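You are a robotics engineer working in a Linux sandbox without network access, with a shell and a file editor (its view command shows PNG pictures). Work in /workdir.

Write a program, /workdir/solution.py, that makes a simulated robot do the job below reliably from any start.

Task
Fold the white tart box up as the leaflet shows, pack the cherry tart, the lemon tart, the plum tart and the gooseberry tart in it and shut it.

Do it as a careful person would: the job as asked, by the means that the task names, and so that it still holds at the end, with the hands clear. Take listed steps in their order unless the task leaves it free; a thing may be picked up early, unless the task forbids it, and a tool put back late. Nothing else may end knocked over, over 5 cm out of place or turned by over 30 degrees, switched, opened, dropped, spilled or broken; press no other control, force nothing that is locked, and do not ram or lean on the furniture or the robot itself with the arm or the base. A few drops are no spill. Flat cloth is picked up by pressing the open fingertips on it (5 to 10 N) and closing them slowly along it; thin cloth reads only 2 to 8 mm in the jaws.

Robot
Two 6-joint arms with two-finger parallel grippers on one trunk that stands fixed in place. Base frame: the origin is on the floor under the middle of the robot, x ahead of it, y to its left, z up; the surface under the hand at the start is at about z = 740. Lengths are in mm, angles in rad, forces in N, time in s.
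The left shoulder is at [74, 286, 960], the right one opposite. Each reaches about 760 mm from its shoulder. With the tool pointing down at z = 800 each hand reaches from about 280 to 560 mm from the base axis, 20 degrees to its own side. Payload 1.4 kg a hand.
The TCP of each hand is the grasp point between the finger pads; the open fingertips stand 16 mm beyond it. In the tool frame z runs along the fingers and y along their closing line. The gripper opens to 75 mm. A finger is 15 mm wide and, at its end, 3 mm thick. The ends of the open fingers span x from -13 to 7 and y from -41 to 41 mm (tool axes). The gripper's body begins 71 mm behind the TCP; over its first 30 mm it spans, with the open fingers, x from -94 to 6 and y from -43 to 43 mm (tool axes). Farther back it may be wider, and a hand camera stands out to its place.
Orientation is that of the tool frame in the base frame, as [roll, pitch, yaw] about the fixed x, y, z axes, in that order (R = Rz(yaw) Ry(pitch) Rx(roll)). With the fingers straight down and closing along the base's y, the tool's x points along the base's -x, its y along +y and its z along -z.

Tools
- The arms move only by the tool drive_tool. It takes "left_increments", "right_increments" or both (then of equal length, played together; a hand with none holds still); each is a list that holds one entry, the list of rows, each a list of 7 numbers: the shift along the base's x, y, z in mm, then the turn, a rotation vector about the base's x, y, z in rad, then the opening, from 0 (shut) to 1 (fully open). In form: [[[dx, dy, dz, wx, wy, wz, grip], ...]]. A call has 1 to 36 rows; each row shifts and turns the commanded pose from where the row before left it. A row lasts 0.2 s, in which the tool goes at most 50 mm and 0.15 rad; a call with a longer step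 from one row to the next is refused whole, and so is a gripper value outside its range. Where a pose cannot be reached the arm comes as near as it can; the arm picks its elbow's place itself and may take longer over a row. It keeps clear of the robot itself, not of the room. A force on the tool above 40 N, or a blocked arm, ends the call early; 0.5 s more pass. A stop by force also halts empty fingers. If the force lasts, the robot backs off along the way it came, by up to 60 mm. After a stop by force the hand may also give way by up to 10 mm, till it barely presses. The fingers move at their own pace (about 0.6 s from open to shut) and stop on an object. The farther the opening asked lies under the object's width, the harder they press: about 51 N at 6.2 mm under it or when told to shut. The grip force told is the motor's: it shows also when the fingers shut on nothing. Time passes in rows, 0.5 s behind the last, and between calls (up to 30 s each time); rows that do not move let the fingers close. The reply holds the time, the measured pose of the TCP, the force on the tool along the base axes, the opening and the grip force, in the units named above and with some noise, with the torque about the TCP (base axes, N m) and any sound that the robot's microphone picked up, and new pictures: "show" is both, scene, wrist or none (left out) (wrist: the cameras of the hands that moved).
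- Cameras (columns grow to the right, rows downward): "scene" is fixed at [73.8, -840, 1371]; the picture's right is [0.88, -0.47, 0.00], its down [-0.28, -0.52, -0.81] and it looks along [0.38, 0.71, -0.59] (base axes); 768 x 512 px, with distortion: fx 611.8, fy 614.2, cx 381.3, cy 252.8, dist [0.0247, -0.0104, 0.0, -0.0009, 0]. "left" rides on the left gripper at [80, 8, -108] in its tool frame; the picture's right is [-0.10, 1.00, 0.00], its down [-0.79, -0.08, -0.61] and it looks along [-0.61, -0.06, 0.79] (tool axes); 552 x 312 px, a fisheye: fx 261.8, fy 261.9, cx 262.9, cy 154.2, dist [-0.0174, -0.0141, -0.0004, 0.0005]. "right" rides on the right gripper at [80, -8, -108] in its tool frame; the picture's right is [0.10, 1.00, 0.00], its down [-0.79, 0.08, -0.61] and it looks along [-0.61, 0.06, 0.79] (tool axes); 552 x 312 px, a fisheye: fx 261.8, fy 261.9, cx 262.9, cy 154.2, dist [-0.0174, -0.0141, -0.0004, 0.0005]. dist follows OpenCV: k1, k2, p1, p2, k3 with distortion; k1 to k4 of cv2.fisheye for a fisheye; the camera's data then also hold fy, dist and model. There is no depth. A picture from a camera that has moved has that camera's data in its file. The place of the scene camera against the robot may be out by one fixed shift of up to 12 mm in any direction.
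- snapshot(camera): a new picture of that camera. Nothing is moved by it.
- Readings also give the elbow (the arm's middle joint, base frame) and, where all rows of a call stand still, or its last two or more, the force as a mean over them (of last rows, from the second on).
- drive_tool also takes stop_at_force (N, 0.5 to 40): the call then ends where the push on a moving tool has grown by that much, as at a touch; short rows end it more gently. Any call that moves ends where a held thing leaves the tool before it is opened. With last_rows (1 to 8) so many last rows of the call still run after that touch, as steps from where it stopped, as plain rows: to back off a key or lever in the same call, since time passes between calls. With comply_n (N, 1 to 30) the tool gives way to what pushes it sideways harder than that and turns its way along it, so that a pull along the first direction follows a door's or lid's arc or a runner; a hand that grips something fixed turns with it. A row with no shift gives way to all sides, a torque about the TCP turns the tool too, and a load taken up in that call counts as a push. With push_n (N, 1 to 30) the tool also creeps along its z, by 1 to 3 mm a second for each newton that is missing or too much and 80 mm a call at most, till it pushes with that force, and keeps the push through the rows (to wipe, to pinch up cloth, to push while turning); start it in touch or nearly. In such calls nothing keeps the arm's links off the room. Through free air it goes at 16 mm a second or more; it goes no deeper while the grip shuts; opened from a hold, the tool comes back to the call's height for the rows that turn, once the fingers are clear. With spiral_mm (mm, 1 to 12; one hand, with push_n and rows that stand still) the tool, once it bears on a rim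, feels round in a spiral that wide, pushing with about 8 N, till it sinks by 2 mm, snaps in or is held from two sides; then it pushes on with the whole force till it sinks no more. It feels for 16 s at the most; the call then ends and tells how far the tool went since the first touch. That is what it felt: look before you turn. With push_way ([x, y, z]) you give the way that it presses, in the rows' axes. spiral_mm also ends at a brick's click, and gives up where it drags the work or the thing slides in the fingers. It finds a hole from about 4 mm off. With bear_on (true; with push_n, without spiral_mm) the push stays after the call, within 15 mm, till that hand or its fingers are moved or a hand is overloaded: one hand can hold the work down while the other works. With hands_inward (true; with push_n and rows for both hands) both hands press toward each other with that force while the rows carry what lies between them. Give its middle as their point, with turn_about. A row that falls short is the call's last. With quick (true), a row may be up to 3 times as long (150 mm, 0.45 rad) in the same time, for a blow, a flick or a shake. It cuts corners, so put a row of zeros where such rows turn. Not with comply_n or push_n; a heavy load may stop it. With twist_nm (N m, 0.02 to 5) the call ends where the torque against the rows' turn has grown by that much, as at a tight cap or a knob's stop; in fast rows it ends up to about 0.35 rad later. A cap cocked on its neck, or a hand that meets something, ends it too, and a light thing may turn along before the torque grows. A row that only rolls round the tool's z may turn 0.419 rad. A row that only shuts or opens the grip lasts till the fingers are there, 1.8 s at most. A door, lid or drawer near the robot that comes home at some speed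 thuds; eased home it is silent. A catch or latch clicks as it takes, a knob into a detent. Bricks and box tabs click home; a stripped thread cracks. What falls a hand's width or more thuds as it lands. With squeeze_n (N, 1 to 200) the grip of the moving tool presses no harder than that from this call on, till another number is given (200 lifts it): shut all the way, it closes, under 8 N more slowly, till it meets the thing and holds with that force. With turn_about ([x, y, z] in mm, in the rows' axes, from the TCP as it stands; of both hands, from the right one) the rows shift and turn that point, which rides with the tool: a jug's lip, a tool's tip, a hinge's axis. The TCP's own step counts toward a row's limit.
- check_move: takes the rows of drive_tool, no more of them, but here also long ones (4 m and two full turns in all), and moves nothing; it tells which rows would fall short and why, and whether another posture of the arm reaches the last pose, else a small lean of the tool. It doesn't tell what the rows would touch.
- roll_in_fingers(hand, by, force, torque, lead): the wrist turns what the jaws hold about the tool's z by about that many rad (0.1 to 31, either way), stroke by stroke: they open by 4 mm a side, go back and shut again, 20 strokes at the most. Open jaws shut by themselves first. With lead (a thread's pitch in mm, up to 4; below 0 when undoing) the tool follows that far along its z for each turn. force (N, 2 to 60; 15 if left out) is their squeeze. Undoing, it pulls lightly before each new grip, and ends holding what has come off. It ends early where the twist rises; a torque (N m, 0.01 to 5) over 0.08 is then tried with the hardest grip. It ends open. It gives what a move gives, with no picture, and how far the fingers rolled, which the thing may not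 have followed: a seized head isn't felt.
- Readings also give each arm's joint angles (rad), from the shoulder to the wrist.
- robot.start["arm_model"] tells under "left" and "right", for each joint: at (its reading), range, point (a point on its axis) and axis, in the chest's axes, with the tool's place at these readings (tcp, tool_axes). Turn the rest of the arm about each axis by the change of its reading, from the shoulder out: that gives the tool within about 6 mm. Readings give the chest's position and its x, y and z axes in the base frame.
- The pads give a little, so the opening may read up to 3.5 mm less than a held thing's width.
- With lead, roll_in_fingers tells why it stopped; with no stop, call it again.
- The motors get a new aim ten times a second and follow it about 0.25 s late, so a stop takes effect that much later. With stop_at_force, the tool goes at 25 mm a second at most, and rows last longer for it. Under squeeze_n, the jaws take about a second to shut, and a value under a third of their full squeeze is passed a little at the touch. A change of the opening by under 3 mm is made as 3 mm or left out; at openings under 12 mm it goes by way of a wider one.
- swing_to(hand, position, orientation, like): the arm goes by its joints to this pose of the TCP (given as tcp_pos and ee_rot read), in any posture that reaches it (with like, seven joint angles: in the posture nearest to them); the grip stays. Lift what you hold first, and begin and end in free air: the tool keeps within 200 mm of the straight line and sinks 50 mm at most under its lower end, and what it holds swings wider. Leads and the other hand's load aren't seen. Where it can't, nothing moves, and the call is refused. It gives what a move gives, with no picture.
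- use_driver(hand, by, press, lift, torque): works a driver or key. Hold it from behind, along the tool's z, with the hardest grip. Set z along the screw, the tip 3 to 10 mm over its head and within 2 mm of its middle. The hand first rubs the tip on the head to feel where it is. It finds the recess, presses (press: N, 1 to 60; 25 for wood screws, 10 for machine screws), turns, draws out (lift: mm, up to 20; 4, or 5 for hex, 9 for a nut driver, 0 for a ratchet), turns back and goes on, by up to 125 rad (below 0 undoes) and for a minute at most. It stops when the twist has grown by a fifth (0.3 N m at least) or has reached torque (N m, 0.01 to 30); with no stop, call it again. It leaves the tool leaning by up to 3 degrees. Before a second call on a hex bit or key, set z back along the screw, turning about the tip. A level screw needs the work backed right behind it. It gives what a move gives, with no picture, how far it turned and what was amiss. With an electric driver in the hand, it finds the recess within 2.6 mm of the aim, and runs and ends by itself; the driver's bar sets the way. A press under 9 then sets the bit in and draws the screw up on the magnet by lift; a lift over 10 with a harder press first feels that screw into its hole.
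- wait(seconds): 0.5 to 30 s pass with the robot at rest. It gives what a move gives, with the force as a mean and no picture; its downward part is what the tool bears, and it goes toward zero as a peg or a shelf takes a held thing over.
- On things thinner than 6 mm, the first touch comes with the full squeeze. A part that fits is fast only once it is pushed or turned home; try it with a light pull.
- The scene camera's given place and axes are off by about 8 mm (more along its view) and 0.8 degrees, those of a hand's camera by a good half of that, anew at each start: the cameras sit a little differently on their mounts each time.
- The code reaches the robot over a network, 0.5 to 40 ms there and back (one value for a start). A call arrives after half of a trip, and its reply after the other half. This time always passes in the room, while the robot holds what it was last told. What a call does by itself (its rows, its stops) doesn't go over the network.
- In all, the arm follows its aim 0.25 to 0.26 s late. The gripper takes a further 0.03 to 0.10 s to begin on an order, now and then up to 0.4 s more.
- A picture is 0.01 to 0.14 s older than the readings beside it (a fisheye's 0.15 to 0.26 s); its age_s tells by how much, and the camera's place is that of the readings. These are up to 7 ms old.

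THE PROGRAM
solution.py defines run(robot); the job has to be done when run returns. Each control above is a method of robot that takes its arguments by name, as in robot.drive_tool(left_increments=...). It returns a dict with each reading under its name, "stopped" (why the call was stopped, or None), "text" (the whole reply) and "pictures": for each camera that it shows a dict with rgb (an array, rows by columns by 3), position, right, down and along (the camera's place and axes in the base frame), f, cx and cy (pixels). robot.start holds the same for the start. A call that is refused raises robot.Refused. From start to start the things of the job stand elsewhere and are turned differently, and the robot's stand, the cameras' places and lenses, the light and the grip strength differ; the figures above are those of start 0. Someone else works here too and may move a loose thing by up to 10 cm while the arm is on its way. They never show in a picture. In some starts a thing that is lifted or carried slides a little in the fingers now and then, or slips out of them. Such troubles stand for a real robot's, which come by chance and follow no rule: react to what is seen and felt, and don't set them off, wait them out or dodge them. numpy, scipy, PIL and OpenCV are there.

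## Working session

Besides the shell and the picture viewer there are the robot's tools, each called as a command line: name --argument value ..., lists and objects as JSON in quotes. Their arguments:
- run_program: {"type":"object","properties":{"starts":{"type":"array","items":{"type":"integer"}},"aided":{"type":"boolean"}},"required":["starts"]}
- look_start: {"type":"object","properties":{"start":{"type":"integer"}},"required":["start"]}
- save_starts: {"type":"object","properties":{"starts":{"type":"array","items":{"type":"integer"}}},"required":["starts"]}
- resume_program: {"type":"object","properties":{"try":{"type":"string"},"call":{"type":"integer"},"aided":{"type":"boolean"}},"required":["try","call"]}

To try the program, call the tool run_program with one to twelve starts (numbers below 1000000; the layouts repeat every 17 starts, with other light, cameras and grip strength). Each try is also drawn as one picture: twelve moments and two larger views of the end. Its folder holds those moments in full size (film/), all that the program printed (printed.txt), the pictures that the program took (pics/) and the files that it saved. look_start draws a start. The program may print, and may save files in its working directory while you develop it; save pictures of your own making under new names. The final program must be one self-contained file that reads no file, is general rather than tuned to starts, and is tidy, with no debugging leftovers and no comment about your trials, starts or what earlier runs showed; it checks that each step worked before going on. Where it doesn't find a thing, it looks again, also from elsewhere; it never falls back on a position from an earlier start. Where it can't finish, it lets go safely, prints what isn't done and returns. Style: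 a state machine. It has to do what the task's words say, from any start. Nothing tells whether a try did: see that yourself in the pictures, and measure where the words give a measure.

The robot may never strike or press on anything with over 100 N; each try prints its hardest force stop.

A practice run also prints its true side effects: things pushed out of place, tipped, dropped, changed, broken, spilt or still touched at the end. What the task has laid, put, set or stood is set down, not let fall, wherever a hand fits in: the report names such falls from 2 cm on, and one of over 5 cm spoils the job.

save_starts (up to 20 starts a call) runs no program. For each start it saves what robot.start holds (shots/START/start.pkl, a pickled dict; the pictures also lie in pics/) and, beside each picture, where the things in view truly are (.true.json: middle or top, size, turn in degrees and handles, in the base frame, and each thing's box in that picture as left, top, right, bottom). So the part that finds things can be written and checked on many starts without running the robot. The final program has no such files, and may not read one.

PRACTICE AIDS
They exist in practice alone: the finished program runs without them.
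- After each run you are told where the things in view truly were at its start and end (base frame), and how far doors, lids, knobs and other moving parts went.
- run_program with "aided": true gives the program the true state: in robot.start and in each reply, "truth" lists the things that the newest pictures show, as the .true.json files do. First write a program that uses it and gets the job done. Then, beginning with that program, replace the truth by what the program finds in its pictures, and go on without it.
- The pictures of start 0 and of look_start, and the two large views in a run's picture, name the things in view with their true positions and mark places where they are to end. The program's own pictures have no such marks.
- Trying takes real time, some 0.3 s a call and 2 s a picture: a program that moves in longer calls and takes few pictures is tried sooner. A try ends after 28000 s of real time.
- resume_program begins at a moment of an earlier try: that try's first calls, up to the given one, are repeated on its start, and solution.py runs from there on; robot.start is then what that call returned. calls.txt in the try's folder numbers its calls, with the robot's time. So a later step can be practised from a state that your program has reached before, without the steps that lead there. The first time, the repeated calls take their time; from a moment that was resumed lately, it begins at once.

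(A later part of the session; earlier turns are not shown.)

```bash
cd /workdir/w; cat src/b_table.py
```

```text
# ---------------------------------------------------------------- the table and the tarts

# Tints are the logarithms of red over green and of green over blue. These are taken from the table's wood.
PASTRY = vec(0.01, 0.2)
FILLINGS = {'cherry': vec(1.2, -0.3), 'lemon': vec(-0.15, 1.0), 'plum': vec(0.45, -0.75), 'gooseberry': vec(-0.43, 0.72)}
TART_RADIUS, TART_HEIGHT, FILLING_HEIGHT = 26.5, 20.0, 17.5
CELL = 6.0


def grid(xs, ys, z):
    return np.dstack([*np.meshgrid(xs, ys, indexing='ij'), np.full((len(xs), len(ys)), z)])


def ring(step, inner, outer, toward=(0, 0)):
    """Weights for the mean over a ring, or over that half of it which lies toward a side."""
    side = np.arange(-round(outer / step) - 1, round(outer / step) + 2) * step
    r = np.hypot(side, side[:, None])
    weight = np.clip((np.minimum(r - inner, outer - r)) / step + 0.5, 0, 1) * (grid(side, side, 0)[..., :2] @ toward >= 0)
    return np.float32(weight / weight.sum())


class Table:
    """What the cameras have shown of the table: bare wood, white things beside the carton, and the tarts' feet."""

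    def __init__(self, box):
        self.box = box
        self.cells = grid(np.arange(170, 830, CELL), np.arange(-660, 661, CELL), TABLE)
        self.bare, self.white = np.zeros((2, *self.cells.shape[:2]), bool)
        self.jumps, self.pairs = np.zeros((2, *self.bare[2:].shape))
        self.edge, self.slant = self.cells[0, 0, 0], 0.0
        self.wood = {}
        self.tarts, self.packed = {}, {}
        self.upturned = set()

    def in_slots(self):
        return {name: self.box.at(spot) for name, spot in self.packed.items()}

    def feet(self):
        """The feet of all tarts whose place is known, loose or packed."""
        return {**self.tarts, **self.in_slots()}

    def tint(self, hand, view):
        if hand not in self.wood:
            self.wood[hand] = np.median(view.tint[(view.card < 0.05) & (view.hidden == 0)], 0)
        return view.tint - self.wood[hand]

    def pixels(self, hand, view, spots):
        axes, eye = self.box.camera(hand)
        return view.project((spots - eye) @ axes)

    def chart(self, hand, view):
        pixels, tint = self.pixels(hand, view, self.cells), self.tint(hand, view)
        clear = view.sample(view.hidden, pixels, 1) < 0.1
        red, yellow = (view.sample(cv2.blur(tint[..., k], (3, 3)), pixels) for k in (0, 1))
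        carton = np.zeros(clear.shape, np.uint8)
        for outline in self.box.outlines():
            cv2.fillConvexPoly(carton, np.int32((outline - self.cells[0, 0])[:, 1::-1] / CELL + 0.5), 1)
        clear &= cv2.dilate(carton, np.ones((7, 7))) == 0
        wood = clear & (np.abs(red - 0.8 * yellow) < 0.2) & (red + yellow > -0.4)
        self.bare |= wood
        self.white |= cv2.morphologyEx(np.uint8(clear & (view.sample(view.card, pixels) > 0.7)),
                                       cv2.MORPH_OPEN, np.ones((3, 3))) > 0
        self.trace_edge(wood[2:] & clear[:-2], np.hypot(red[2:] - red[:-2], yellow[2:] - yellow[:-2]) > 0.1)

    def trace_edge(self, pairs, jumps):
        """The table's near edge is the line across it along which the tint jumps from that of wood to another."""
        self.pairs += pairs
        self.jumps += pairs & jumps
        (x, y, _), lines = np.moveaxis(self.cells[1:-1], -1, 0), [(0.45, self.cells[0, 0, 0], 0.0)]
        for slant in np.linspace(-0.06, 0.06, 13):
            strips = np.int32((x - slant * y) / CELL * 2).ravel()
            jumped, seen = (np.convolve(np.bincount(strips, count.ravel()), (1, 2, 2, 2, 1), 'same')[:int(720 / CELL)] / 8
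                            for count in (self.jumps, self.pairs))
            share = jumped / (seen + 30)
            lines.append((share.max(), (share.argmax() + 0.5) * CELL / 2, slant))
        _, self.edge, self.slant = max(lines)

    def from_edge(self, spots):
        return spots[..., 0] - self.slant * spots[..., 1] - self.edge

    def from_leaflet(self, spots):
        """How far spots are from the leaflet, which leans back from its foot."""
        foot = self.white & ~self.bare & (self.cells[..., 0] > 450) & (np.abs(self.cells[..., 1]) < 450)
        away = cv2.distanceTransform(np.uint8(~foot), cv2.DIST_L2, 5) * CELL
        below = (spots - self.cells[0, 0]) @ np.array([[0, 1], [1, 0], [0, -0.4]]) / CELL
        return View.sample(away, below.reshape(1, -1, 2), 500).reshape(spots.shape[:-1])

    def free_spots(self, margin):
        bare = cv2.morphologyEx(np.uint8(self.bare), cv2.MORPH_CLOSE, np.ones((11, 11))) & ~self.white
        bare[self.from_edge(self.cells) <= 0] = 0
        return self.cells[cv2.distanceTransform(np.pad(bare, 1), cv2.DIST_L2, 5)[1:-1, 1:-1] * CELL > margin]

    def match(self, hand, view, name, around, reach):
        """The foot of the best likeness of a tart within reach of a place and at its height, and how good it is."""
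        step = 1.5 if reach < 200 else 2.5
        side = np.arange(-reach - 30, reach + 31, step)
        upright = name in FILLINGS and name not in self.upturned
        top = (FILLING_HEIGHT if upright else TART_HEIGHT) * Z
        spots = grid(around[0] + side, around[1] + side, around[2]) + top
        pixels = self.pixels(hand, view, spots)
        mean = lambda image, *shape: cv2.filter2D(view.sample(image, pixels), -1, ring(step, *shape),
                                                  borderType=cv2.BORDER_CONSTANT)
        if upright:
            filling, pastry = self.colours(hand, view, name)
            score = ((mean(filling, 11, 20) - mean(filling, 20.5, 29) - 0.3 * mean(filling, -9, 4))
                     * (2 * mean(pastry, 21.5, 25)).clip(0, 1))
        else:
            grey = np.clip(-self.tint(hand, view).sum(2) / self.wood[hand].sum() / 0.3 - 1, 0, 1)
            foil, ray = grey * np.clip((view.light - 0.3) / 0.15, 0, 1), around - self.box.camera(hand)[1]
            outline = max(21.5, 28 + TART_HEIGHT * np.hypot(*ray[:2]) / ray[2])
            score = (mean(foil, -9, 20) - mean(foil, outline, outline + 5.5, ray[:2]) - 1.5 * mean(grey, 36, 46)
                     - 2 * (1 - mean(1 - view.hidden, 20, 32, ray[:2])))
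        best = np.unravel_index(np.argmax(score), score.shape)
        return spots[best] - top, score[best]

    def colours(self, hand, view, name):
        """How much each pixel looks like a tart's filling, and whether it could be pastry."""
        tint, colour = self.tint(hand, view) - PASTRY, FILLINGS[name] - PASTRY
        along, aside = (tint @ (c / (colour @ colour)) for c in (colour, colour[::-1] * (1, -1)))
        nearest = tint @ unit(colour) >= np.max([tint @ unit(c - PASTRY) for c in FILLINGS.values()], 0)
        return (nearest * np.clip((along - 1.2 * np.abs(aside) - 0.15) / 0.45, 0, 1),
                (np.abs(tint[..., 0]) < 0.25) & (tint[..., 1] > -0.3))
```

```bash
cd /workdir/w; cat src/e_job.py; cat ups.py; cat r207.py; cat harness.py
```

```text
# ---------------------------------------------------------------- planning and looking

def gap(a, b):
    """The least distance between the hulls of the two arms, each in several postures."""
    return (cdist(a.reshape(-1, 3), b.reshape(-1, 3))
            - np.tile(HULL_RADIUS, len(a))[:, None] - np.tile(HULL_RADIUS, len(b))).min()


def beyond(*parts):
    return np.linalg.norm(np.maximum(parts, 0), axis=0)


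CARD_SQUEEZE, TART_SQUEEZE = 28, 3
TRAVEL_HEIGHTS, CARRY_HEIGHTS = (110, 165, 220, 275), (48, 85)
APPROACHES = ([[spot] for spot in ((0, 150), (90, 150), (-90, 150), (150, 30), (-150, 30), (175, -30))]
              + [[(u, -250), (u, v)] for u in (150, 175, 200, 225, -150, -175) for v in (-90, -20)])
CARTON_LOOKOUTS = ((400, 190), (340, 230), (440, 170))
TABLE_LOOKOUTS = ((350, 200, -10, -20), (260, 300, 0, -20), (450, 380, 0, 20), (400, 230, -10, 0),
                  (350, 420, 15, -20), (480, 250, 0, 30), (380, 300, -25, 10))


class Worker(Rig):
    """Chooses among plans, travels between them, and looks for the carton and the tarts."""

    def __init__(self, robot):
        super().__init__(robot)
        self.carton_seen = False
        self.cramped = False
        self.false_alarms = 0
        self.rounds = 0
        self.dropped = {}

    def clearance(self, arm, hulls, touched=(), tart=None):
        """The least distance from an arm in these postures to its shoulder, the leaflet, the tarts and the carton."""
        x, y, z = np.moveaxis(hulls, -1, 0)
        gaps = [self.table.from_leaflet(hulls) + 15,
                beyond(np.hypot(x - arm.root[0], y - arm.root[1]) - 62, 860 - z) + 99 * (HULL_LINK > 0),
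                z - TABLE + 99 * (HULL[:, 5] != 0) + 8]
        gaps += [beyond(np.hypot(x - foot[0], y - foot[1]) - TART_RADIUS, z - foot[2] - TART_HEIGHT) + 6
                 for name, foot in self.table.feet().items() if name != tart]
        return min((np.array(gaps) - HULL_RADIUS).min(), self.box.gap(hulls, touched))

    def room(self, plan):
        """The least margin, roughly in mm, that a plan keeps to the arm's limits and to what is around."""
        arm, least, hulls, told = self.arms[plan.hand], 40, [], []
        for way in plan.ways():
            q, torque, room = arm.solve(way)
            pins = way.force[2] < -4 and way.at[2] < TABLE + 15
            least = min(least, room, self.table.from_edge(way.at) - 9 if pins else room)
            if least < 0:
                return least
            hulls.append(arm.hull(q, way.opening))
            told += [arm.hull(arm.told(q, torque), way.opening)] if torque.any() else []
        plan.hulls = np.array(hulls + told)
        trunk = beyond(plan.hulls[..., 0] - 170, np.abs(plan.hulls[..., 2] - 825) - 40) - HULL_RADIUS
        return min(least, trunk.min(), self.clearance(arm, np.array(hulls), plan.touched, getattr(plan, 'tart', None)))

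    def ranked(self, plans):
        return sorted((x for x in ((self.room(p), p) for p in plans) if x[0] > 0), key=lambda x: -x[0])

    def accept(self, options, enough):
        """The best option of the first group that has one with room enough, or else the best of all."""
        most, best = 0, None
        for group in options:
            most, best = max([(most, best)] + list(group), key=lambda x: x[0])
            if most > enough:
                break
        if not best:
            self.cramped = True
            raise Upset
        return best

    def choose(self, groups, enough=12):
        return self.accept((self.ranked(group) for group in groups), enough)

    def choose_pair(self, helpers, groups, enough=12):
        """Plans for a helping hand and a working hand that leave room for each other."""
        helping = functools.cache(lambda hand: self.ranked(helpers(hand)))
        return self.accept(([(min(room, spare, gap(helper.hulls, plan.hulls)), (helper, plan))
                             for room, plan in self.ranked(group)[:6] for spare, helper in helping(other(plan.hand))]
                            for group in groups), enough)

    def above(self, hand, way, height):
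        """The way point lifted to a height, and drawn back as far as the arm needs for that."""
        way = way._replace(at=way.at + Z * max(0, TABLE + height - way.at[2]), force=np.zeros(3))
        inward = unit((self.arms[hand].root - way.at) * (1, 1, 0))
        for back, lean in sorted(itertools.product(range(0, 130, 10), range(0, 41, 4)), key=lambda x: x[0] + 3 * x[1]):
            drawn = way._replace(at=way.at + back * inward, R=turn(np.cross(Z, inward), lean) @ way.R)
            if self.arms[hand].solve(drawn)[2] > 6:
                return drawn
        return way

    def passage(self, hand, start, goal):
        """The two ends of a swing that is high enough to clear the carton."""
        arm, options = self.arms[hand], []
        for height in TRAVEL_HEIGHTS:
            ends = [self.above(hand, way, height) for way in (start, goal)]
            hulls = [arm.hull(q, OPEN) for q in np.linspace(*(arm.solve(way)[0] for way in ends), 14)]
            options.append((self.box.gap(np.array(hulls), ()), ends))
            if options[-1][0] > 32:
                break
        return max(options, key=lambda x: x[0])[1]

    def go(self, goals):
        now = {h: self.arms[h].here(goals[h].point) for h in goals}
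        if any(np.linalg.norm(now[h].at - g.at) > 45 or np.linalg.norm(rotvec(now[h].R @ g.R.T)) > 0.5
               for h, g in goals.items()):
            ends = {h: self.passage(h, now[h], g) for h, g in goals.items()}
            self.follow({h: [ends[h][0]] for h in goals})
            self.swing({h: ends[h][1] for h in goals})
        laden = any(arm.holding for arm in self.arms.values())
        self.follow({h: [g, g] for h, g in goals.items()}, squeeze_n=TART_SQUEEZE if laden else 200)

    def routes(self, hand, goal, height):
        """Routes at this height: to a place on the table, or to the carton's side and only there up and over it."""
        start = self.arms[hand].here(goal.point)
        low = lambda way: self.above(hand, way._replace(at=way.at * (1, 1, 0)), height)
        if not self.in_carton(goal.at):
            yield Route(hand, [start, low(start), low(goal), goal])
        for spots, yaw in itertools.product(APPROACHES, range(-90, 121, 30)):
            vias = [low(start._replace(at=self.box.at(*spot, 0), R=turn(Z, yaw) @ start.R)) for spot in spots]
            for share in (0, 0.3):
                top = self.above(hand, blend(vias[-1], goal, share), min(goal.at[2] - TABLE, 118))
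                yield Route(hand, [start, low(start), *vias, top, goal])

    def carry(self, hand, goals):
        """Takes a tart to the last of these goals, by the lowest and shortest route that keeps it off everything."""
        feet = list(self.table.feet().values())
        things = np.vstack([self.box.marks()] + [foot + TART_HEIGHT * Z for foot in feet])
        width, half = TART_RADIUS * np.repeat((1, 2), (len(OWNER), len(feet))), TART_HEIGHT / 2
        heights = CARRY_HEIGHTS * (not self.in_carton(self.arms[hand].tcp))
        for slack, height, goal in itertools.product((0, 5, 9), heights, goals):
            for route in sorted(self.routes(hand, goal, height), key=lambda route: route.length):
                line = np.array([way.at for way in route.ways()])
                inland = self.table.from_edge(line)
                away = beyond(cdist(line[:, :2], things[:, :2]) - width, np.abs(line[:, 2:] - half - things[:, 2]) - half)
                if (inland.min() > min(30, inland[0], inland[-1]) - 1 and away.min() > 14 - slack
                        and self.room(route) > max(0, 5 - slack) and self.box.gap(route.hulls, ()) > 12 - slack):
                    return self.follow({hand: route.corners + goals[-1:]})

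    def park(self, *hands):
        goals = {h: Way(vec(290, 400 * arm.side, 960), ori(0, 10), OPEN) for h, arm in self.arms.items()
                 if h in hands and (arm.tcp[2] < 950 or arm.tcp[1] * arm.side < 350)}
        if goals:
            self.go(goals)

    def open_up(self, *hands):
        """Opens the jaws where they are, so that they take no card along."""
        self.follow({h: [self.arms[h].here()._replace(opening=max(AJAR, self.arms[h].asked))] * 4 for h in hands})

    def withdraw(self):
        """Lifts the hands off whatever they are at."""
        self.open_up(*HANDS)
        self.follow({h: [self.above(h, arm.here(), 110)] for h, arm in self.arms.items()})

    def release(self, plan, step=12):
        """Takes a hand off its work, whatever stops it on the way."""
        if not self.follow({plan.hand: plan.leave}, step=step):
            self.open_up(plan.hand)
            self.back_off({plan.hand: plan.leave[-1]})

    def back_off(self, goals):
        """Takes hands that were stopped into free air, and finds out where their commands stand."""
        self.swing(goals)
        self.settle(goals)

    def lookout(self, hand, x, y, yaw, pitch):
        arm = self.arms[hand]
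        for height in (200, 250, 300):
            way = self.above(hand, Way(vec(x, y, TABLE), ori(yaw * arm.side, pitch), OPEN), height)
            if self.box.gap(arm.hull(arm.solve(way)[0], OPEN)[None], ()) > 60:
                break
        return way

    def look(self, hand):
        """Finds the carton in a picture; upsets the step if it is not about where it was thought to be.

        The oftener it was missed and then found unmoved, the poorer a picture of it will do.
        """
        box, view = self.box, self.view(hand)
        before = copy.copy(box)
        if not box.see_carton(hand, view, GOOD_FIT - 0.2 * self.false_alarms):
            box.search({hand: view}, 70, 16)
            if not box.see_carton(hand, view, CLEAR_FIT):
                box.origin, box.R = before.origin, before.R
                self.carton_seen = False
        if not self.carton_seen or np.linalg.norm(box.origin - before.origin) > 30 or abs(box.yaw - before.yaw) > 10:
            raise Upset
        return view

    def survey(self, reach, twist):
        """Finds the carton anew, from high up and with every hand that is free."""
        box, arms = self.box, {h: arm for h, arm in self.arms.items() if not arm.holding}
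        for x, y in CARTON_LOOKOUTS:
            self.go({h: self.lookout(h, x, box.at(0, -60, 0)[1] + y * arm.side, -10, 0) for h, arm in arms.items()})
            views, before = {h: self.view(h) for h in arms}, copy.copy(box)
            box.search(views, reach, twist)
            self.carton_seen = any([box.see_carton(h, views[h]) for h in arms])
            if self.carton_seen:
                unmoved = np.linalg.norm(box.origin - before.origin) < 8 and abs(box.yaw - before.yaw) < 3
                self.false_alarms = unmoved * (self.false_alarms + 1)
                return self.park(*arms)
            box.origin, box.R = before.origin, before.R
        raise Trouble('the carton is not to be seen')

    def find_tarts(self, chart=False):
        """Looks over the table from more and more places, until all tarts that are not packed have been seen.

        One that has left the jaws may lie face down near there; a fair view of its filling counts for more than that.
        """
        table, best = self.table, {}
        wanted = [name for name in FILLINGS if name not in table.packed]
        aside, self.rounds = (0, 1, -1)[self.rounds % 3], self.rounds + 1
        table.upturned.clear()
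        for count, (x, y, yaw, pitch) in enumerate(TABLE_LOOKOUTS):
            self.go({h: self.lookout(h, x, (y + 45 * abs(aside)) * a.side, yaw + 20 * aside, pitch)
                     for h, a in self.arms.items()})
            for hand in HANDS:
                view = self.view(hand)
                if chart:
                    table.chart(hand, view)
                for name in wanted:
                    sightings = [(*table.match(hand, view, name, vec(480, 0, TABLE), 620), False)]
                    if name in self.dropped:
                        foot, score = table.match(hand, view, None, self.dropped[name], 220)
                        sightings.append((foot, 0.27 + score / 4, True))
                    for foot, score, upturned in sightings:
                        if score > best.get(name, (0.4,))[0]:
                            best[name] = score, foot, upturned
            if count >= 3 * chart and len(best) == len(wanted) and min(seen[0] for seen in best.values()) > 0.65:
                break
        table.tarts = {name: foot for name, (_, foot, _) in best.items()}
        table.upturned = {name for name, (_, _, upturned) in best.items() if upturned}
        self.park(*HANDS)

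    def spot_tart(self, hand, name):
        """Finds a tart near its known place in a new picture; gives how far it was from there."""
        table, view = self.table, self.view(hand)
        before = table.tarts.pop(name)
        foot, score = table.match(hand, view, name, before, 130)
        shift = np.linalg.norm(foot - before)
        if score < (0.15 if shift < 25 else 0.4):
            raise Upset
        table.tarts[name] = foot
        if name in table.upturned:
            self.dropped[name] = foot
        return shift

    def in_carton(self, foot):
        return np.abs((foot - self.box.origin) @ self.box.R)[:2].max() < 75

    def count_packed(self, hand, view):
        """Notes which tarts stand in their slots, and where the others in the carton are.

        They may stand farther from their slots once no more room is needed for another.
        """
        box, table, spots = self.box, self.table, {}
        for name in FILLINGS:
            foot, score = table.match(hand, view, name, box.at(0, 0, CARD), 75)
            if score > 0.28 and self.in_carton(foot):
                table.packed.pop(name, None)
                table.tarts[name], spots[name] = foot, (foot - box.origin) @ box.R
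        for name, spot in spots.items():
            if cdist([spot], SLOTS).min() < (12 if len(spots) == len(FILLINGS) else 9):
                table.packed[name] = spot
                del table.tarts[name]
from harness import *
def views(run,lo=0,hi=9999):
    d='/workdir/runs/'+run; cks=sorted(int(x.split('ck_')[1][:-4]) for x in glob.glob(d+'/ck_*'))
    for n in sorted(int(x.split('look_')[1][:-4]) for x in glob.glob(d+'/look_*')):
        if not lo<=n<=hi: continue
        _,hand,box,pic,T,fresh=pickle.load(open(d+'/look_%d.pkl'%n,'rb'))
        j=ck(run,([c for c in cks if c<=n] or cks[:1])[-1]); t=j.table; t.box=box
        t.__dict__.setdefault('upturned',set()); t.__dict__.setdefault('slant',0)
        yield n,hand,box,t,View(pic,box.screens(hand,t.in_slots().values())),T,fresh,j
def positives():
    for run in ('099_start24','100_start24','101_start24','103_start104','116_start207'):
        for n,hand,box,t,v,T,fresh,j in views(run):
            up=[(k,x) for k,x in T.items() if k.endswith(' tart') and (x.get('tilt') or 0)>170 and x['centre'][2]<753]
            if up and not any(a.holding for a in box.arms.values()):
                yield run,n,hand,box,t,v,vec(*up[0][1]['centre'][:2],TABLE),up[0][0] in fresh
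if __name__=='__main__':
    D=list(positives()); pickle.dump(D,open('ups_pos.pkl','wb'))
    tiles=[]
    for run,n,hand,box,t,v,at,fr in D:
        px=t.pixels(hand,v,at+vec(0,10*(run[:3]=='116'),12))
        if not (0<px[0]<552 and 0<px[1]<312) or v.hidden[int(px[1]),int(px[0])]: continue
        f,s=t.match(hand,v,None,at,20); g,sb=t.match(hand,v,None,at+vec(-60,-40,0),220)
        im=cv2.getRectSubPix(v.rgb[...,::-1].copy(),(80,80),tuple(map(float,px))); im=cv2.resize(im,(160,160),interpolation=cv2.INTER_CUBIC)
        cv2.putText(im,'%s %d%s'%(run[:3],n,hand[0]),(2,12),0,0.45,(0,255,255),1); cv2.putText(im,'%.2f / %.2f'%(s,sb),(2,155),0,0.45,(0,255,255),1); tiles.append(im)
    print(len(D),len(tiles)); tiles+=[0*tiles[0]]*(-len(tiles)%10)
    cv2.imwrite('m.png',np.vstack([np.hstack(tiles[i:i+10]) for i in range(0,len(tiles),10)]))
import sys; sys.path.insert(0,'/workdir/w')
from harness import *
def state(robot):
    j=load('115_start207',699,robot); j.robot.n=717
    for a in j.arms.values(): a.read(robot.start); a.let_go()
    b=j.box; b.origin=vec(388,-2,b.origin[2]); b.R=turn(Z,2.4-b.yaw)@b.R; b.loosen(shift=5,yaw=2)
    del j.table.tarts['plum']; j.dropped['plum']=j.arms['right'].tcp*(1,1,0)+TABLE*Z
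    log('slip at',j.arms['right'].tcp); j.withdraw(); return j
def run(robot):
    j=state(robot); sol.DETOURS['find the tarts']=3; STOP[0]=len(STATES)-1; j.work()
import sys,os,pickle,time,copy,glob,traceback
sys.path.insert(0,'/workdir/w'); exec(open('/workdir/w/build.py').read())
import sol
from sol import *
np.set_printoptions(suppress=True,precision=1,linewidth=220)
SH={'right side':'near side','left side':'far side','right front ear':'near front ear','left front ear':'far front ear','right back ear':'near back ear','left back ear':'far back ear','front wall':'front','wall top':'rim','inner wall':'inner','back wall':'back','lid':'lid','right lid wing':'near wing','left lid wing':'far wing','lid flap':'flap'}
AB={n:''.join(w[0] for w in n.split()).upper() if ' ' in n else n[:2] for n in PANELS}
LOG=[None]
def log(*a,**k):
    if LOG[0]: print(*a,**k,file=LOG[0],flush=True)
    else: print(*a,**k)
class Tap:
    mute=()
    def __init__(s,robot,n=0):
        s.robot=robot; s.start=robot.start; s.Refused=robot.Refused; s.n=n; s.T={}; s.fresh=set(); s.fake=type(robot).__name__=='Fake'; s.t=0
        s.f=open('tap.pkl','wb'); s.note('start',{},robot.start)
        if not s.fake: LOG[0]=open('log.txt','w')
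    def note(s,name,k,r):
        if r.get('truth'): s.fresh=set()
        for t in r.get('truth') or []:
            n=t['name'].replace('white tart box','').strip() or 'box'; n=SH.get(n,n); s.T[n]=t; s.fresh.add(n)
        pickle.dump((s.n,name,k,{a:b for a,b in r.items() if a!='pictures'}),s.f); s.f.flush(); s.r=r; s.t=r.get('t',s.t)
        ex=[l for l in r.get('text','').split('\n') if l and not l.startswith(('t:','left_','right_','chest','left joints','right joints','pictures','stops so far','stopped in'))]
        if name=='drive_tool' and (ex or r.get('stopped')): log('    #%d >>'%s.n,r.get('stopped') or '',' | '.join(ex)[:200])
    def __getattr__(s,name):
        f=getattr(s.robot,name)
        def call(**k):
            s.n+=1; r=f(**k); s.note(name,k,r); return r
        return call
    def true(s,box=None,tol=0):
        b=s.T.get('box'); o=''
        if b:
            y=(b['yaw'])%360-180; c=np.array(b['centre'][:2])-turn(Z,y)[:2,1]*1.8
            o='(%.0f %.0f y%d%s)'%(*c,y,' tilt%d'%b['tilt'] if b['tilt'] else '')
        if box is not None: o+=' d(%+.0f %+.0f %+.1f)'%(*(box.origin[:2]-c),box.yaw-y) if b else ' est(%.0f %.0f %.1f)'%(*box.origin[:2],box.yaw)
        last=s.__dict__.setdefault('shown',{})
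        for n in list(PANELS)[1:]:
            t=s.T[n]['now'] if n in s.fresh else None; e=box[n] if box is not None else t or 0
            if abs(e-last.get(n,(0,0))[0])>3 or t is not None and (abs(t-last.get(n,(0,0))[1])>3 or abs(t-e)>5) or tol<0 and abs(e)>2:
                o+=' %s=%s'%(AB[n],'?' if t is None else '%.0f'%t)+('/%.0f'%e if box is not None else '')+('!' if t is not None and abs(t-e)>7 else ''); last[n]=e,e if t is None else t
        return o
    def peek(s,box=None,tag=''):
        s.snapshot(camera='scene'); log('    #%d %s'%(s.n,tag),s.true(box))
def save(job,tap):
    if tap.fake: return
    job.robot=None; pickle.dump(job,open('ck_%d.pkl'%tap.n,'wb')); job.robot=tap
def ck(run,n): return pickle.load(open(glob.glob('/workdir/runs/%s*/ck_%d.pkl'%(run,n))[0],'rb'))
def load(run,n,robot):
    job=ck(run,n); job.robot=Tap(robot,n); job.box.tap=None; job.__dict__.setdefault('dropped',{}); job.table.__dict__.setdefault('upturned',set()); job.table.__dict__.setdefault('slant',0); job.__dict__.setdefault('false_alarms',0); job.box.__dict__.setdefault('glimpses',{})
    if job.robot.fake: robot.adopt(job)
    TAP[0]=job.robot; return job
def fresh(robot):
    TAP[0]=Tap(robot); return Job(TAP[0])
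TAP=[None]
def calls(run):
    f=open(glob.glob('/workdir/runs/%s*/tap.pkl'%run)[0] if not os.path.exists('/workdir/runs/%s/tap.pkl'%run) else '/workdir/runs/%s/tap.pkl'%run,'rb')
    while True:
        try: yield pickle.load(f)
        except EOFError: return
def wrap(cls,name):
    def deco(f):
        old=getattr(cls,name); setattr(cls,name,lambda s,*a,**k:f(old,s,*a,**k))
    return deco
@wrap(Rig,'view')
def _(old,j,hand):
    v=old(j,hand); t=j.robot
    if not t.fake: pickle.dump((t.n,hand,j.box,t.r['pictures'][hand],dict(t.T),set(t.fresh)),open('look_%d.pkl'%t.n,'wb'))
    return v
SHARES=[]
@wrap(Tracker,'trial')
def _(old,b,*a):
    r=old(b,*a); SHARES.append(r[:2]); return r
@wrap(Tracker,'see_carton')
def _(old,b,hand,view,*a):
    SHARES.clear(); r=old(b,hand,view,*a)
    if TAP[0]: log('    #%d %s %s%s'%(TAP[0].n,hand[0],'q' if r else 'FAIL','/'.join('%.2f'%x[0] for x in (SHARES if len(SHARES)<8 else [max(SHARES,key=lambda x:x[1]),SHARES[0],SHARES[1]]))),TAP[0].true(b))
    return r
@wrap(Worker,'accept')
def _(old,j,options,enough):
    seen=[]
    def spy():
        for g in options: g=list(g); seen.extend(g); yield g
    try: r=old(j,spy(),enough)
    except Upset: log('    NO PLAN'); raise
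    fmt=lambda p:'%s%s'%(getattr(p,'name',''),tuple(round(x) if isinstance(x,float) else x for x in p.variant))
    log('    room %.0f'%max(x[0] for x in seen),*[fmt(p).replace("'","").replace(', ',',') for p in (r if isinstance(r,tuple) else [r])]); return r
def tarts(j):
    T=j.robot.T; o=''
    for n,f in j.table.feet().items():
        t=T.get(n+' tart'); o+=' %s%s'%(n[0].upper() if n in j.table.packed else n[0]+'~'*(n in j.table.upturned),'(%.0f %.0f)'%tuple(f[:2]))
        if t and n+' tart' in j.robot.fresh:
            o+='d(%+.0f %+.0f)'%tuple(f[:2]-t['centre'][:2])+(' tilt%d'%t['tilt'] if t['tilt'] else '')
            if j.in_carton(f) and 'box' in T: o+='in(%.0f %.0f z%.0f)'%tuple((vec(*t['centre'])-T['box']['centre'])@turn(Z,T['box']['yaw']-180)+(0,1.8,0))
    return o
for nm in ('find_tarts','spot_tart','count_packed'):
    @wrap(Worker,nm)
    def _(old,j,*a,nm=nm,**k):
        try: return old(j,*a,**k)
        finally: log('    #%d %s'%(j.robot.n,nm),tarts(j))
@wrap(Folder,'grip_point')
def _(old,j,hand,view):
    r=old(j,hand,view); log('    grip',r,'w%.1f'%j.arms[hand].opening); return r
@wrap(Worker,'carry')
def _(old,j,hand,goal):
    f=j.follow; seen=[]
    j.follow=lambda p,**k:(seen.append(p),f(p,**k))[1]
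    try: r=old(j,hand,goal)
    finally: del j.follow
    log('    carry',*(['(%.0f %.0f %.0f)'%tuple((w.at-j.box.origin)@j.box.R) for w in seen[0][hand][1:-1]] if seen else ['NO ROUTE'])); return r
STOP=[99]
@wrap(Job,'advance')
def _(old,j):
    if j.stage>=STOP[0]: raise Trouble('dev stop')
    save(j,j.robot); log('#%d t%.0f %s'%(j.robot.n,j.robot.t,j.next_state()[0]))
    if j.stage==1 and not j.tries['raise a side']: log('    goal',j.goal,'edge',j.table.edge,'%.2f'%j.table.slant,'in way',j.in_the_way(j.goal))
    old(j)
@wrap(Worker,'withdraw')
def _(old,j):
    e=sys.exc_info()
    if e[0]: log('    UPSET in',' < '.join(f.name for f in traceback.extract_tb(e[2])[::-1][:4]))
    old(j)
def finish(j):
    t=j.robot; save(j,t)
    if not t.fake:
        j.park('right'); j.go({'left':j.lookout('left',*j.box.at(0,70,0)[:2],-30,5)}); t.snapshot(camera='left'); log('END #%d t%.0f'%(t.n,t.t),t.true(j.box,-1)); j.park('left')
def start_no(): return int(os.getcwd().split('start')[-1])
def angles(t,cams=('left',),tag=''):
    for c in cams: t.snapshot(camera=c)
    log('    #%d %s'%(t.n,tag),' '.join('%s=%.0f'%(AB[n],t.T[n]['now']) for n in ('front','rim','inner','near side','far side','near front ear','far front ear') if n in t.fresh))
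```

```bash
cd /workdir/w; sed -n 1,330p src/f_steps.py
```

```text
# ---------------------------------------------------------------- the steps

DRAG_SHARE = 0.6
TOUCH = 2.3
LOCKED = {'front': (90, 2), 'rim': (81, 2), 'inner': (99, 2), 'near side': (89, 2), 'far side': (89, 2),
          'near front ear': (90, 2), 'far front ear': (90, 2)}
SPRUNG = [{'front': (front, 6), 'rim': (rim, 3), 'inner': (inner, 6)}
          for front in (18, 34, 52) for rim, inner in ((3, 33), (5, 58), (36, 72))]
TUCKED = {'back': (87, 2), 'lid': (85, 4), 'flap': (93, 3)}
OPEN_LIDS = [{'back': (back, 7), 'lid': (lid, 7), 'flap': (flap, 8)}
             for back in (28, 44, 60, 75) for lid in (14, 30, 46, 62) for flap in (50, 78)]


class Folder(Worker):
    """The steps of the job. Each makes one attempt, and tells whether the step is seen to be done."""

    def __init__(self, robot):
        super().__init__(robot)
        self.goal = None
        self.bite, self.bitten, self.topped_up = None, Counter(), Counter()
        self.presses = self.lid_presses = 0
        self.tucked = False
        self.grasp_pitch = 0

    def find_things(self):
        box = self.box
        self.survey(200, 44)
        for hand, v in (('right', -150), ('left', 20)):
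            self.park(other(hand))
            for yaw, height in ((25, 110), (-15, 60)):
                way = Way(box.at(-30, v, height), box.R @ ori(yaw * self.arms[hand].side, 10), OPEN)
                self.go({hand: self.above(hand, way, height)})
                box.see_carton(hand, self.view(hand))
        self.find_tarts(chart=True)
        nearest = np.clip(self.table.edge + 92, 369, 416)
        self.goal = min((vec(nearest + x, y, TABLE) for x in range(0, 34, 11) for y in range(-25, 36, 15)), key=self.drawback)
        return True

    def needs_drag(self, goal):
        """The blank is still flat, and lies too far off for a side to be raised."""
        origin = self.box.origin
        return (not handles(self.box) and np.linalg.norm((goal - origin)[:2]) > 45
                and (origin[0] > 495 or self.cramped or self.bitten.total() > 8))

    def sweep(self, goal):
        """The carton's edges on its way to a place, where it stands square to the robot. A drag does not turn it."""
        box, unturned = self.box, DRAG_SHARE * self.needs_drag(goal)
        return np.array([box.moved(k * (goal - box.origin), -np.interp(k, (unturned, 1), (0, box.yaw))).marks()
                         for k in np.linspace(0, 1, 12)])

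    def in_the_way(self, goal):
        sweep = self.sweep(goal)
        away = lambda foot: np.linalg.norm(sweep - foot, axis=2).min(1) - TART_RADIUS
        return [name for name, foot in self.table.tarts.items()
                if not self.in_carton(foot) and (away(foot)[-1] < 30 or away(foot)[2:].min() < 8)]

    def drawback(self, goal):
        """What speaks against working at a place: the arms' reach, the leaflet and the tarts."""
        return (abs(goal[0] - 380) / 15 + max(0, goal[0] - 402) / 5 + abs(goal[1] - 5) / 30 + len(self.in_the_way(goal))
                + max(0, 50 - self.table.from_leaflet(self.sweep(goal)[-1]).min()) / 8)

    def misplaced(self):
        if not handles(self.box):
            return self.needs_drag(self.goal)
        off = np.linalg.norm((self.goal - self.box.origin)[:2]) + 2.5 * abs(self.box.yaw)
        return off > (8 if self.cramped else 42) or bool(self.cramped and self.in_the_way(self.goal))

    def grip_card(self, plan, ways, **pace):
        """Shuts the jaws on a panel. If there is none between them, the folds that it hangs on are in doubt."""
        hand, box = plan.hand, self.box
        self.settle({hand: plan.near})
        self.follow({hand: ways}, squeeze_n=CARD_SQUEEZE, **pace)
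        if plan.panel and not 1 < self.arms[hand].opening < 8:
            self.follow({hand: [plan.near] * 3 + [plan.hover]}, step=12)
            for fold in FOLDS:
                if fold.index in PANELS[plan.panel].chain and not (self.locked() and fold.name in LOCKED):
                    box.expect(fold.name, box[fold.name], 10, (max(box[fold.name] - 45, 0), 105))
            raise Upset

    def lead(self, plan, seconds):
        """Takes a panel in the jaws, leads it on, and holds it there till its crease has set."""
        self.grip_card(plan, plan.take)
        self.follow({plan.hand: plan.work}, step=10)
        self.robot.wait(seconds=seconds)
        self.release(plan)

    def move_carton(self):
        """Sets aside a tart that is in the way or, once none is, slides the carton to its place."""
        for name in self.in_the_way(self.goal)[:1]:
            return self.move_tart(name, self.asides)
        return self.carry_carton() if handles(self.box) else self.drag_blank()

    def drag_blank(self):
        box = self.box
        shift = DRAG_SHARE * (self.goal - box.origin) * (1, 1, 0)
        plan = self.choose(drags(box, shift))
        hand = plan.hand
        self.park(other(hand))
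        self.go({hand: plan.hover._replace(opening=OPEN)})
        self.look(hand)
        plan = Drag(box, shift, *plan.variant)
        self.grip_card(plan, plan.take, step=6)
        self.push_along(hand, plan.work, 11)
        box.origin = box.origin + shift - self.arms[hand].shortfall(plan.work[-1])[0] * (1, 1, 0)
        self.release(plan)
        box.loosen(shift=10, yaw=4)
        self.cramped = False
        self.look(hand)

    def carry_carton(self):
        box = self.box
        plan = self.choose(carries(box, self.goal))
        hand = plan.hand
        self.park(other(hand))
        self.go({hand: plan.hover})
        self.look(hand)
        plan = Carry(box, self.goal, *plan.variant)
        self.follow({hand: [plan.hover, blend(plan.near, plan.hover, 0.6)]})
        self.grip_card(plan, plan.take)
        self.follow({hand: plan.work}, step=10, twist=0.04)
        self.settle({hand: plan.work[-1]})
        self.release(plan, 15)
        box.origin, box.R = self.goal + (box.origin[2] - TABLE) * Z, turn(Z, -box.yaw) @ box.R
        box.loosen(shift=8, yaw=4, folds=1)
        self.cramped = False
        self.look(hand)

    def crease(self, names, wanted):
        """Bites a panel over, unless it already stands up by itself.

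        A bite that gains nothing gives way to another, and a panel that stays just short is let be in the end.
        """
        box, plan = self.box, self.bite
        plan = Bite(box, plan.name, *plan.variant) if plan and plan.name in names else None
        fresh = lambda plan: self.bitten[plan.attempt] < 3 or self.cramped
        if not plan or self.room(plan) < 12 or not fresh(plan):
            plan = self.choose(filter(fresh, group) for group in bites(box, [plan.name] if plan else names))
        self.bite, name, hand = plan, plan.name, plan.hand
        self.park(other(hand))
        self.go({hand: plan.hover})
        self.look(hand)
        start = reach_and_bend(box, name)[1]
        if start > wanted - 2 * self.topped_up[name, wanted]:
            return True
        plan = Bite(box, name, *plan.variant)
        if self.room(plan) < 0 or not fresh(plan):
            return False
        self.bitten[plan.attempt] += 1
        self.topped_up[name, wanted] += start > wanted - 8
        self.follow({hand: [plan.hover]})
        self.settle({hand: plan.near})
        bent = self.follow({hand: plan.land}, step=8) and self.follow({hand: plan.work}, step=8, squeeze_n=plan.squeeze)
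        if bent and (plan.reached > 120 or name == 'rim'):
            self.robot.wait(seconds=25)
        if not (bent and self.follow({hand: plan.leave}, step=10, squeeze_n=200)):
            self.back_off({hand: plan.leave[-1]})
        box.loosen(shift=5, yaw=2, folds=0.5)
        rest = max(start, rest_angle(plan.reached))
        if name == 'rim':
            box.expect('rim', 0.1 * rest, 3)
            box.expect('inner', 0.9 * rest, 8, (-3, 0.9 * rest + 18))
        else:
            box.expect(name, rest, 10, (max(start - 27, 0), rest + 18))
        return False

    def raise_side(self, name):
        return self.box[name] > 78 and not self.box.ranges or self.crease([name], 78)

    @contextlib.contextmanager
    def team_up(self, helpers, groups):
        """One hand presses the carton down, and the other comes to where its work begins."""
        box, (hold, plan) = self.box, self.choose_pair(helpers, groups)
        self.park(plan.hand)
        self.go({hold.hand: hold.hover})
        self.look(hold.hand)
        hold, stood = type(hold)(box, *hold.variant), {name: box[name] for name in hold.touched}
        self.follow({hold.hand: [hold.hover, blend(hold.near, hold.hover, 0.55)]})
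        self.grip_card(hold, hold.take, step=6, twist=0.05)
        for name in stood:
            box.expect(name, 90, 2)
        try:
            self.go({plan.hand: plan.hover})
            yield hold, plan
        finally:
            self.release(hold, 15)
            box.loosen(shift=3, yaw=1.5, folds=1)
            for name, angle in stood.items():
                box.expect(name, angle, 3)

    def fold_ear(self, name):
        box = self.box
        if box[name] > 80 and not box.ranges:
            return True
        places = {'left': (40, 112, 170), 'right': (-40, -120, -230)}
        with self.team_up(lambda hand: holds(box, hand, places[hand]), ear_twists(box, name)) as (_, plan):
            hand = plan.hand
            self.look(hand)
            plan = EarTwist(box, name, *plan.variant)
            self.follow({hand: [plan.hover, plan.near._replace(at=plan.near.at + 30 * Z)]})
            self.lead(plan, 20)
        box.expect(name, 85, 10, (0, 110))
        self.look(hand)
        self.topped_up[name] += 1
        return box[name] > 83 - 3 * self.topped_up[name]

    def lift(self, wall, places):
        """Raises a wall by a panel that hangs on it."""
        box = self.box
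        with self.team_up(lambda hand: holds(box, hand, places, 15), lifts(box, wall)) as (_, plan):
            hand = plan.hand
            self.look(hand)
            plan = Lift(box, wall, *plan.variant)
            self.follow({hand: [plan.hover, blend(plan.near, plan.hover, 0.55)]})
            self.lead(plan, 15)
        return plan

    def raise_front(self):
        box = self.box
        if box['front'] < 20:
            rest, inner = self.lift('front', (-30, -50)).rest, box['inner']
            box.guesses = [{'front': (front, 4), 'rim': (box['rim'], 2), 'inner': (bent, 6)} for front, bent in (
                (rest, min(inner, 0.4 * inner + 32)), (rest / 2, inner), (box['front'], inner))]
            self.view_front()
        return box['front'] >= 20

    def view_front(self):
        """Looks at the front wall from outside and above, where its three folds can be told apart."""
        box = self.box
        self.park('right')
        self.go({'left': self.above('left', Way(box.at(-50, 185, 0), box.R @ turn(X, -42) @ ori(0, -5), OPEN), 100)})
        self.look('left')

    def crease_back(self):
        box = self.box
        if box['back'] < 10:
            plan = self.lift('back', (20, 35))
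            wing = plan.panel
            box.expect('back', plan.rest, 8, (0, 48))
            box.expect(wing, box[wing], 8, (box[wing] - 24, box[wing] + 9))
            self.look(plan.hand)
        return box['back'] >= 10

    def lock_front(self):
        """The side that leans out more is held upright, which gives the front wall a firm stop."""
        box = self.box
        if self.locked():
            return True
        sides = [name for name in SIDES if box[name] < min(box[side] for side in SIDES) + 1.5]
        with self.team_up(lambda hand: braces(box, sides, hand), wall_rolls(box)) as (brace, plan):
            hand = plan.hand
            self.look(hand)
            plan = WallRoll(box, *plan.variant)
            if not (self.roll_wall(plan) and self.follow({brace.hand: [brace.ease]}) and self.press_tabs(plan)):
                self.open_up(hand)
                self.back_off({hand: plan.leave[-1]})
        if self.clicks > 1:
            box.guesses = [LOCKED]
            self.look(hand)
        else:
            box.guesses = [LOCKED] + SPRUNG
            self.view_front()
        return self.locked()

    def locked(self):
        """The front wall stands by itself, and its tabs have clicked or will go no deeper."""
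        return self.box['front'] > 80 and (self.clicks > 1 or self.presses > 2)

    def roll_wall(self, plan):
        """Rolls the inner wall down and pinches it, again and again until the hand has sunk right over the wall."""
        hand = plan.hand
        if plan.stand:
            self.clicks = self.presses = 0
        self.follow({hand: [plan.hover._replace(opening=45)] * 2})
        self.settle({hand: plan.near})
        going = self.push_along(hand, plan.stand, 12, squeeze_n=CARD_SQUEEZE)
        for first in (0, 1, 1, 1):
            going = going and self.push_along(hand, plan.roll[first:], 18) and self.insist({hand: plan.pinch}, step=8)
            if self.arms[hand].shortfall(plan.pinch[0])[0][2] > -9:
                break
        return going

    def press_tabs(self, plan):
        """Presses on the rim while the jaws ease their hold on the walls, until both tabs have clicked."""
        hand = plan.hand
        self.presses += 1
        going = self.insist({hand: plan.tilt}, step=8, twist=0.06)
        for way in plan.press:
            if going and self.clicks < 2:
                going = self.insist({hand: [way] * 5})
        return going and self.insist({hand: plan.tilt[:1]}) and self.insist({hand: plan.leave}, step=12, squeeze_n=200)

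    def raise_lid(self):
        box = self.box
        if box['back'] > 34:
            return True
        leaning = lambda hand: [hold for hold in holds(box, hand, (45,), 15) if abs(hold.variant[4]) > 20]
        with self.team_up(leaning, lid_pushes(box, False)) as (_, plan):
            plan = LidPush(box, False, *plan.variant)
            self.follow({plan.hand: [plan.hover, plan.near] + plan.work + [plan.home]}, step=12)
            self.robot.wait(seconds=25)
            self.release(plan, 15)
        box.guesses = [{'back': (back, 7), 'lid': (15, 8)} for back in (44, 54, 32, 18)]
        self.park(plan.hand)
        self.view_inside()
        return box['back'] > 34

    def view_inside(self):
        self.park('right')
        self.go({'left': self.above('left', Way(self.box.at(10, 30, 0), self.box.R @ ori(-60, 0), OPEN), 135)})
        self.count_packed('left', self.look('left'))

    def asides(self, name, arm, pitch):
        """Ways to set a tart down on bare table, off the carton's path and apart from the other tarts."""
        foot, spots = self.table.tarts[name], self.table.free_spots(50)[::7]
        others = [at for key, at in self.table.tarts.items() if key != name] + [arm.root]
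        spots = spots[(cdist(spots, self.sweep(self.goal)[:, ::4].reshape(-1, 3)).min(1) > TART_RADIUS + 55)
                      & (cdist(spots, others).min(1) > 105)]
        reach = np.linalg.norm((spots - arm.root)[:, :2], axis=1)
        cost = np.linalg.norm(spots - foot, axis=1) + 2 * np.maximum(np.abs(reach - 400 - 1.5 * pitch) - 50, 0)
        return [plan for spot in spots[np.argsort(cost)[:30:6]] for plan in grasps(spot, name, arm, pitch, OPEN, (0,))]

    def slots(self, name, arm, pitch):
        """Ways to set a tart down in a slot that no other tart is in."""
        others = [foot for key, foot in self.table.feet().items() if key != name] + [arm.root]
        feet = [foot for foot in map(self.box.at, SLOTS) if cdist([foot], others).min() > 2 * TART_RADIUS + 1]
        return [plan for foot in feet for plan in boxed_grasps(self.box, foot, name, arm, pitch)]

    def tart_moves(self, name, places):
```

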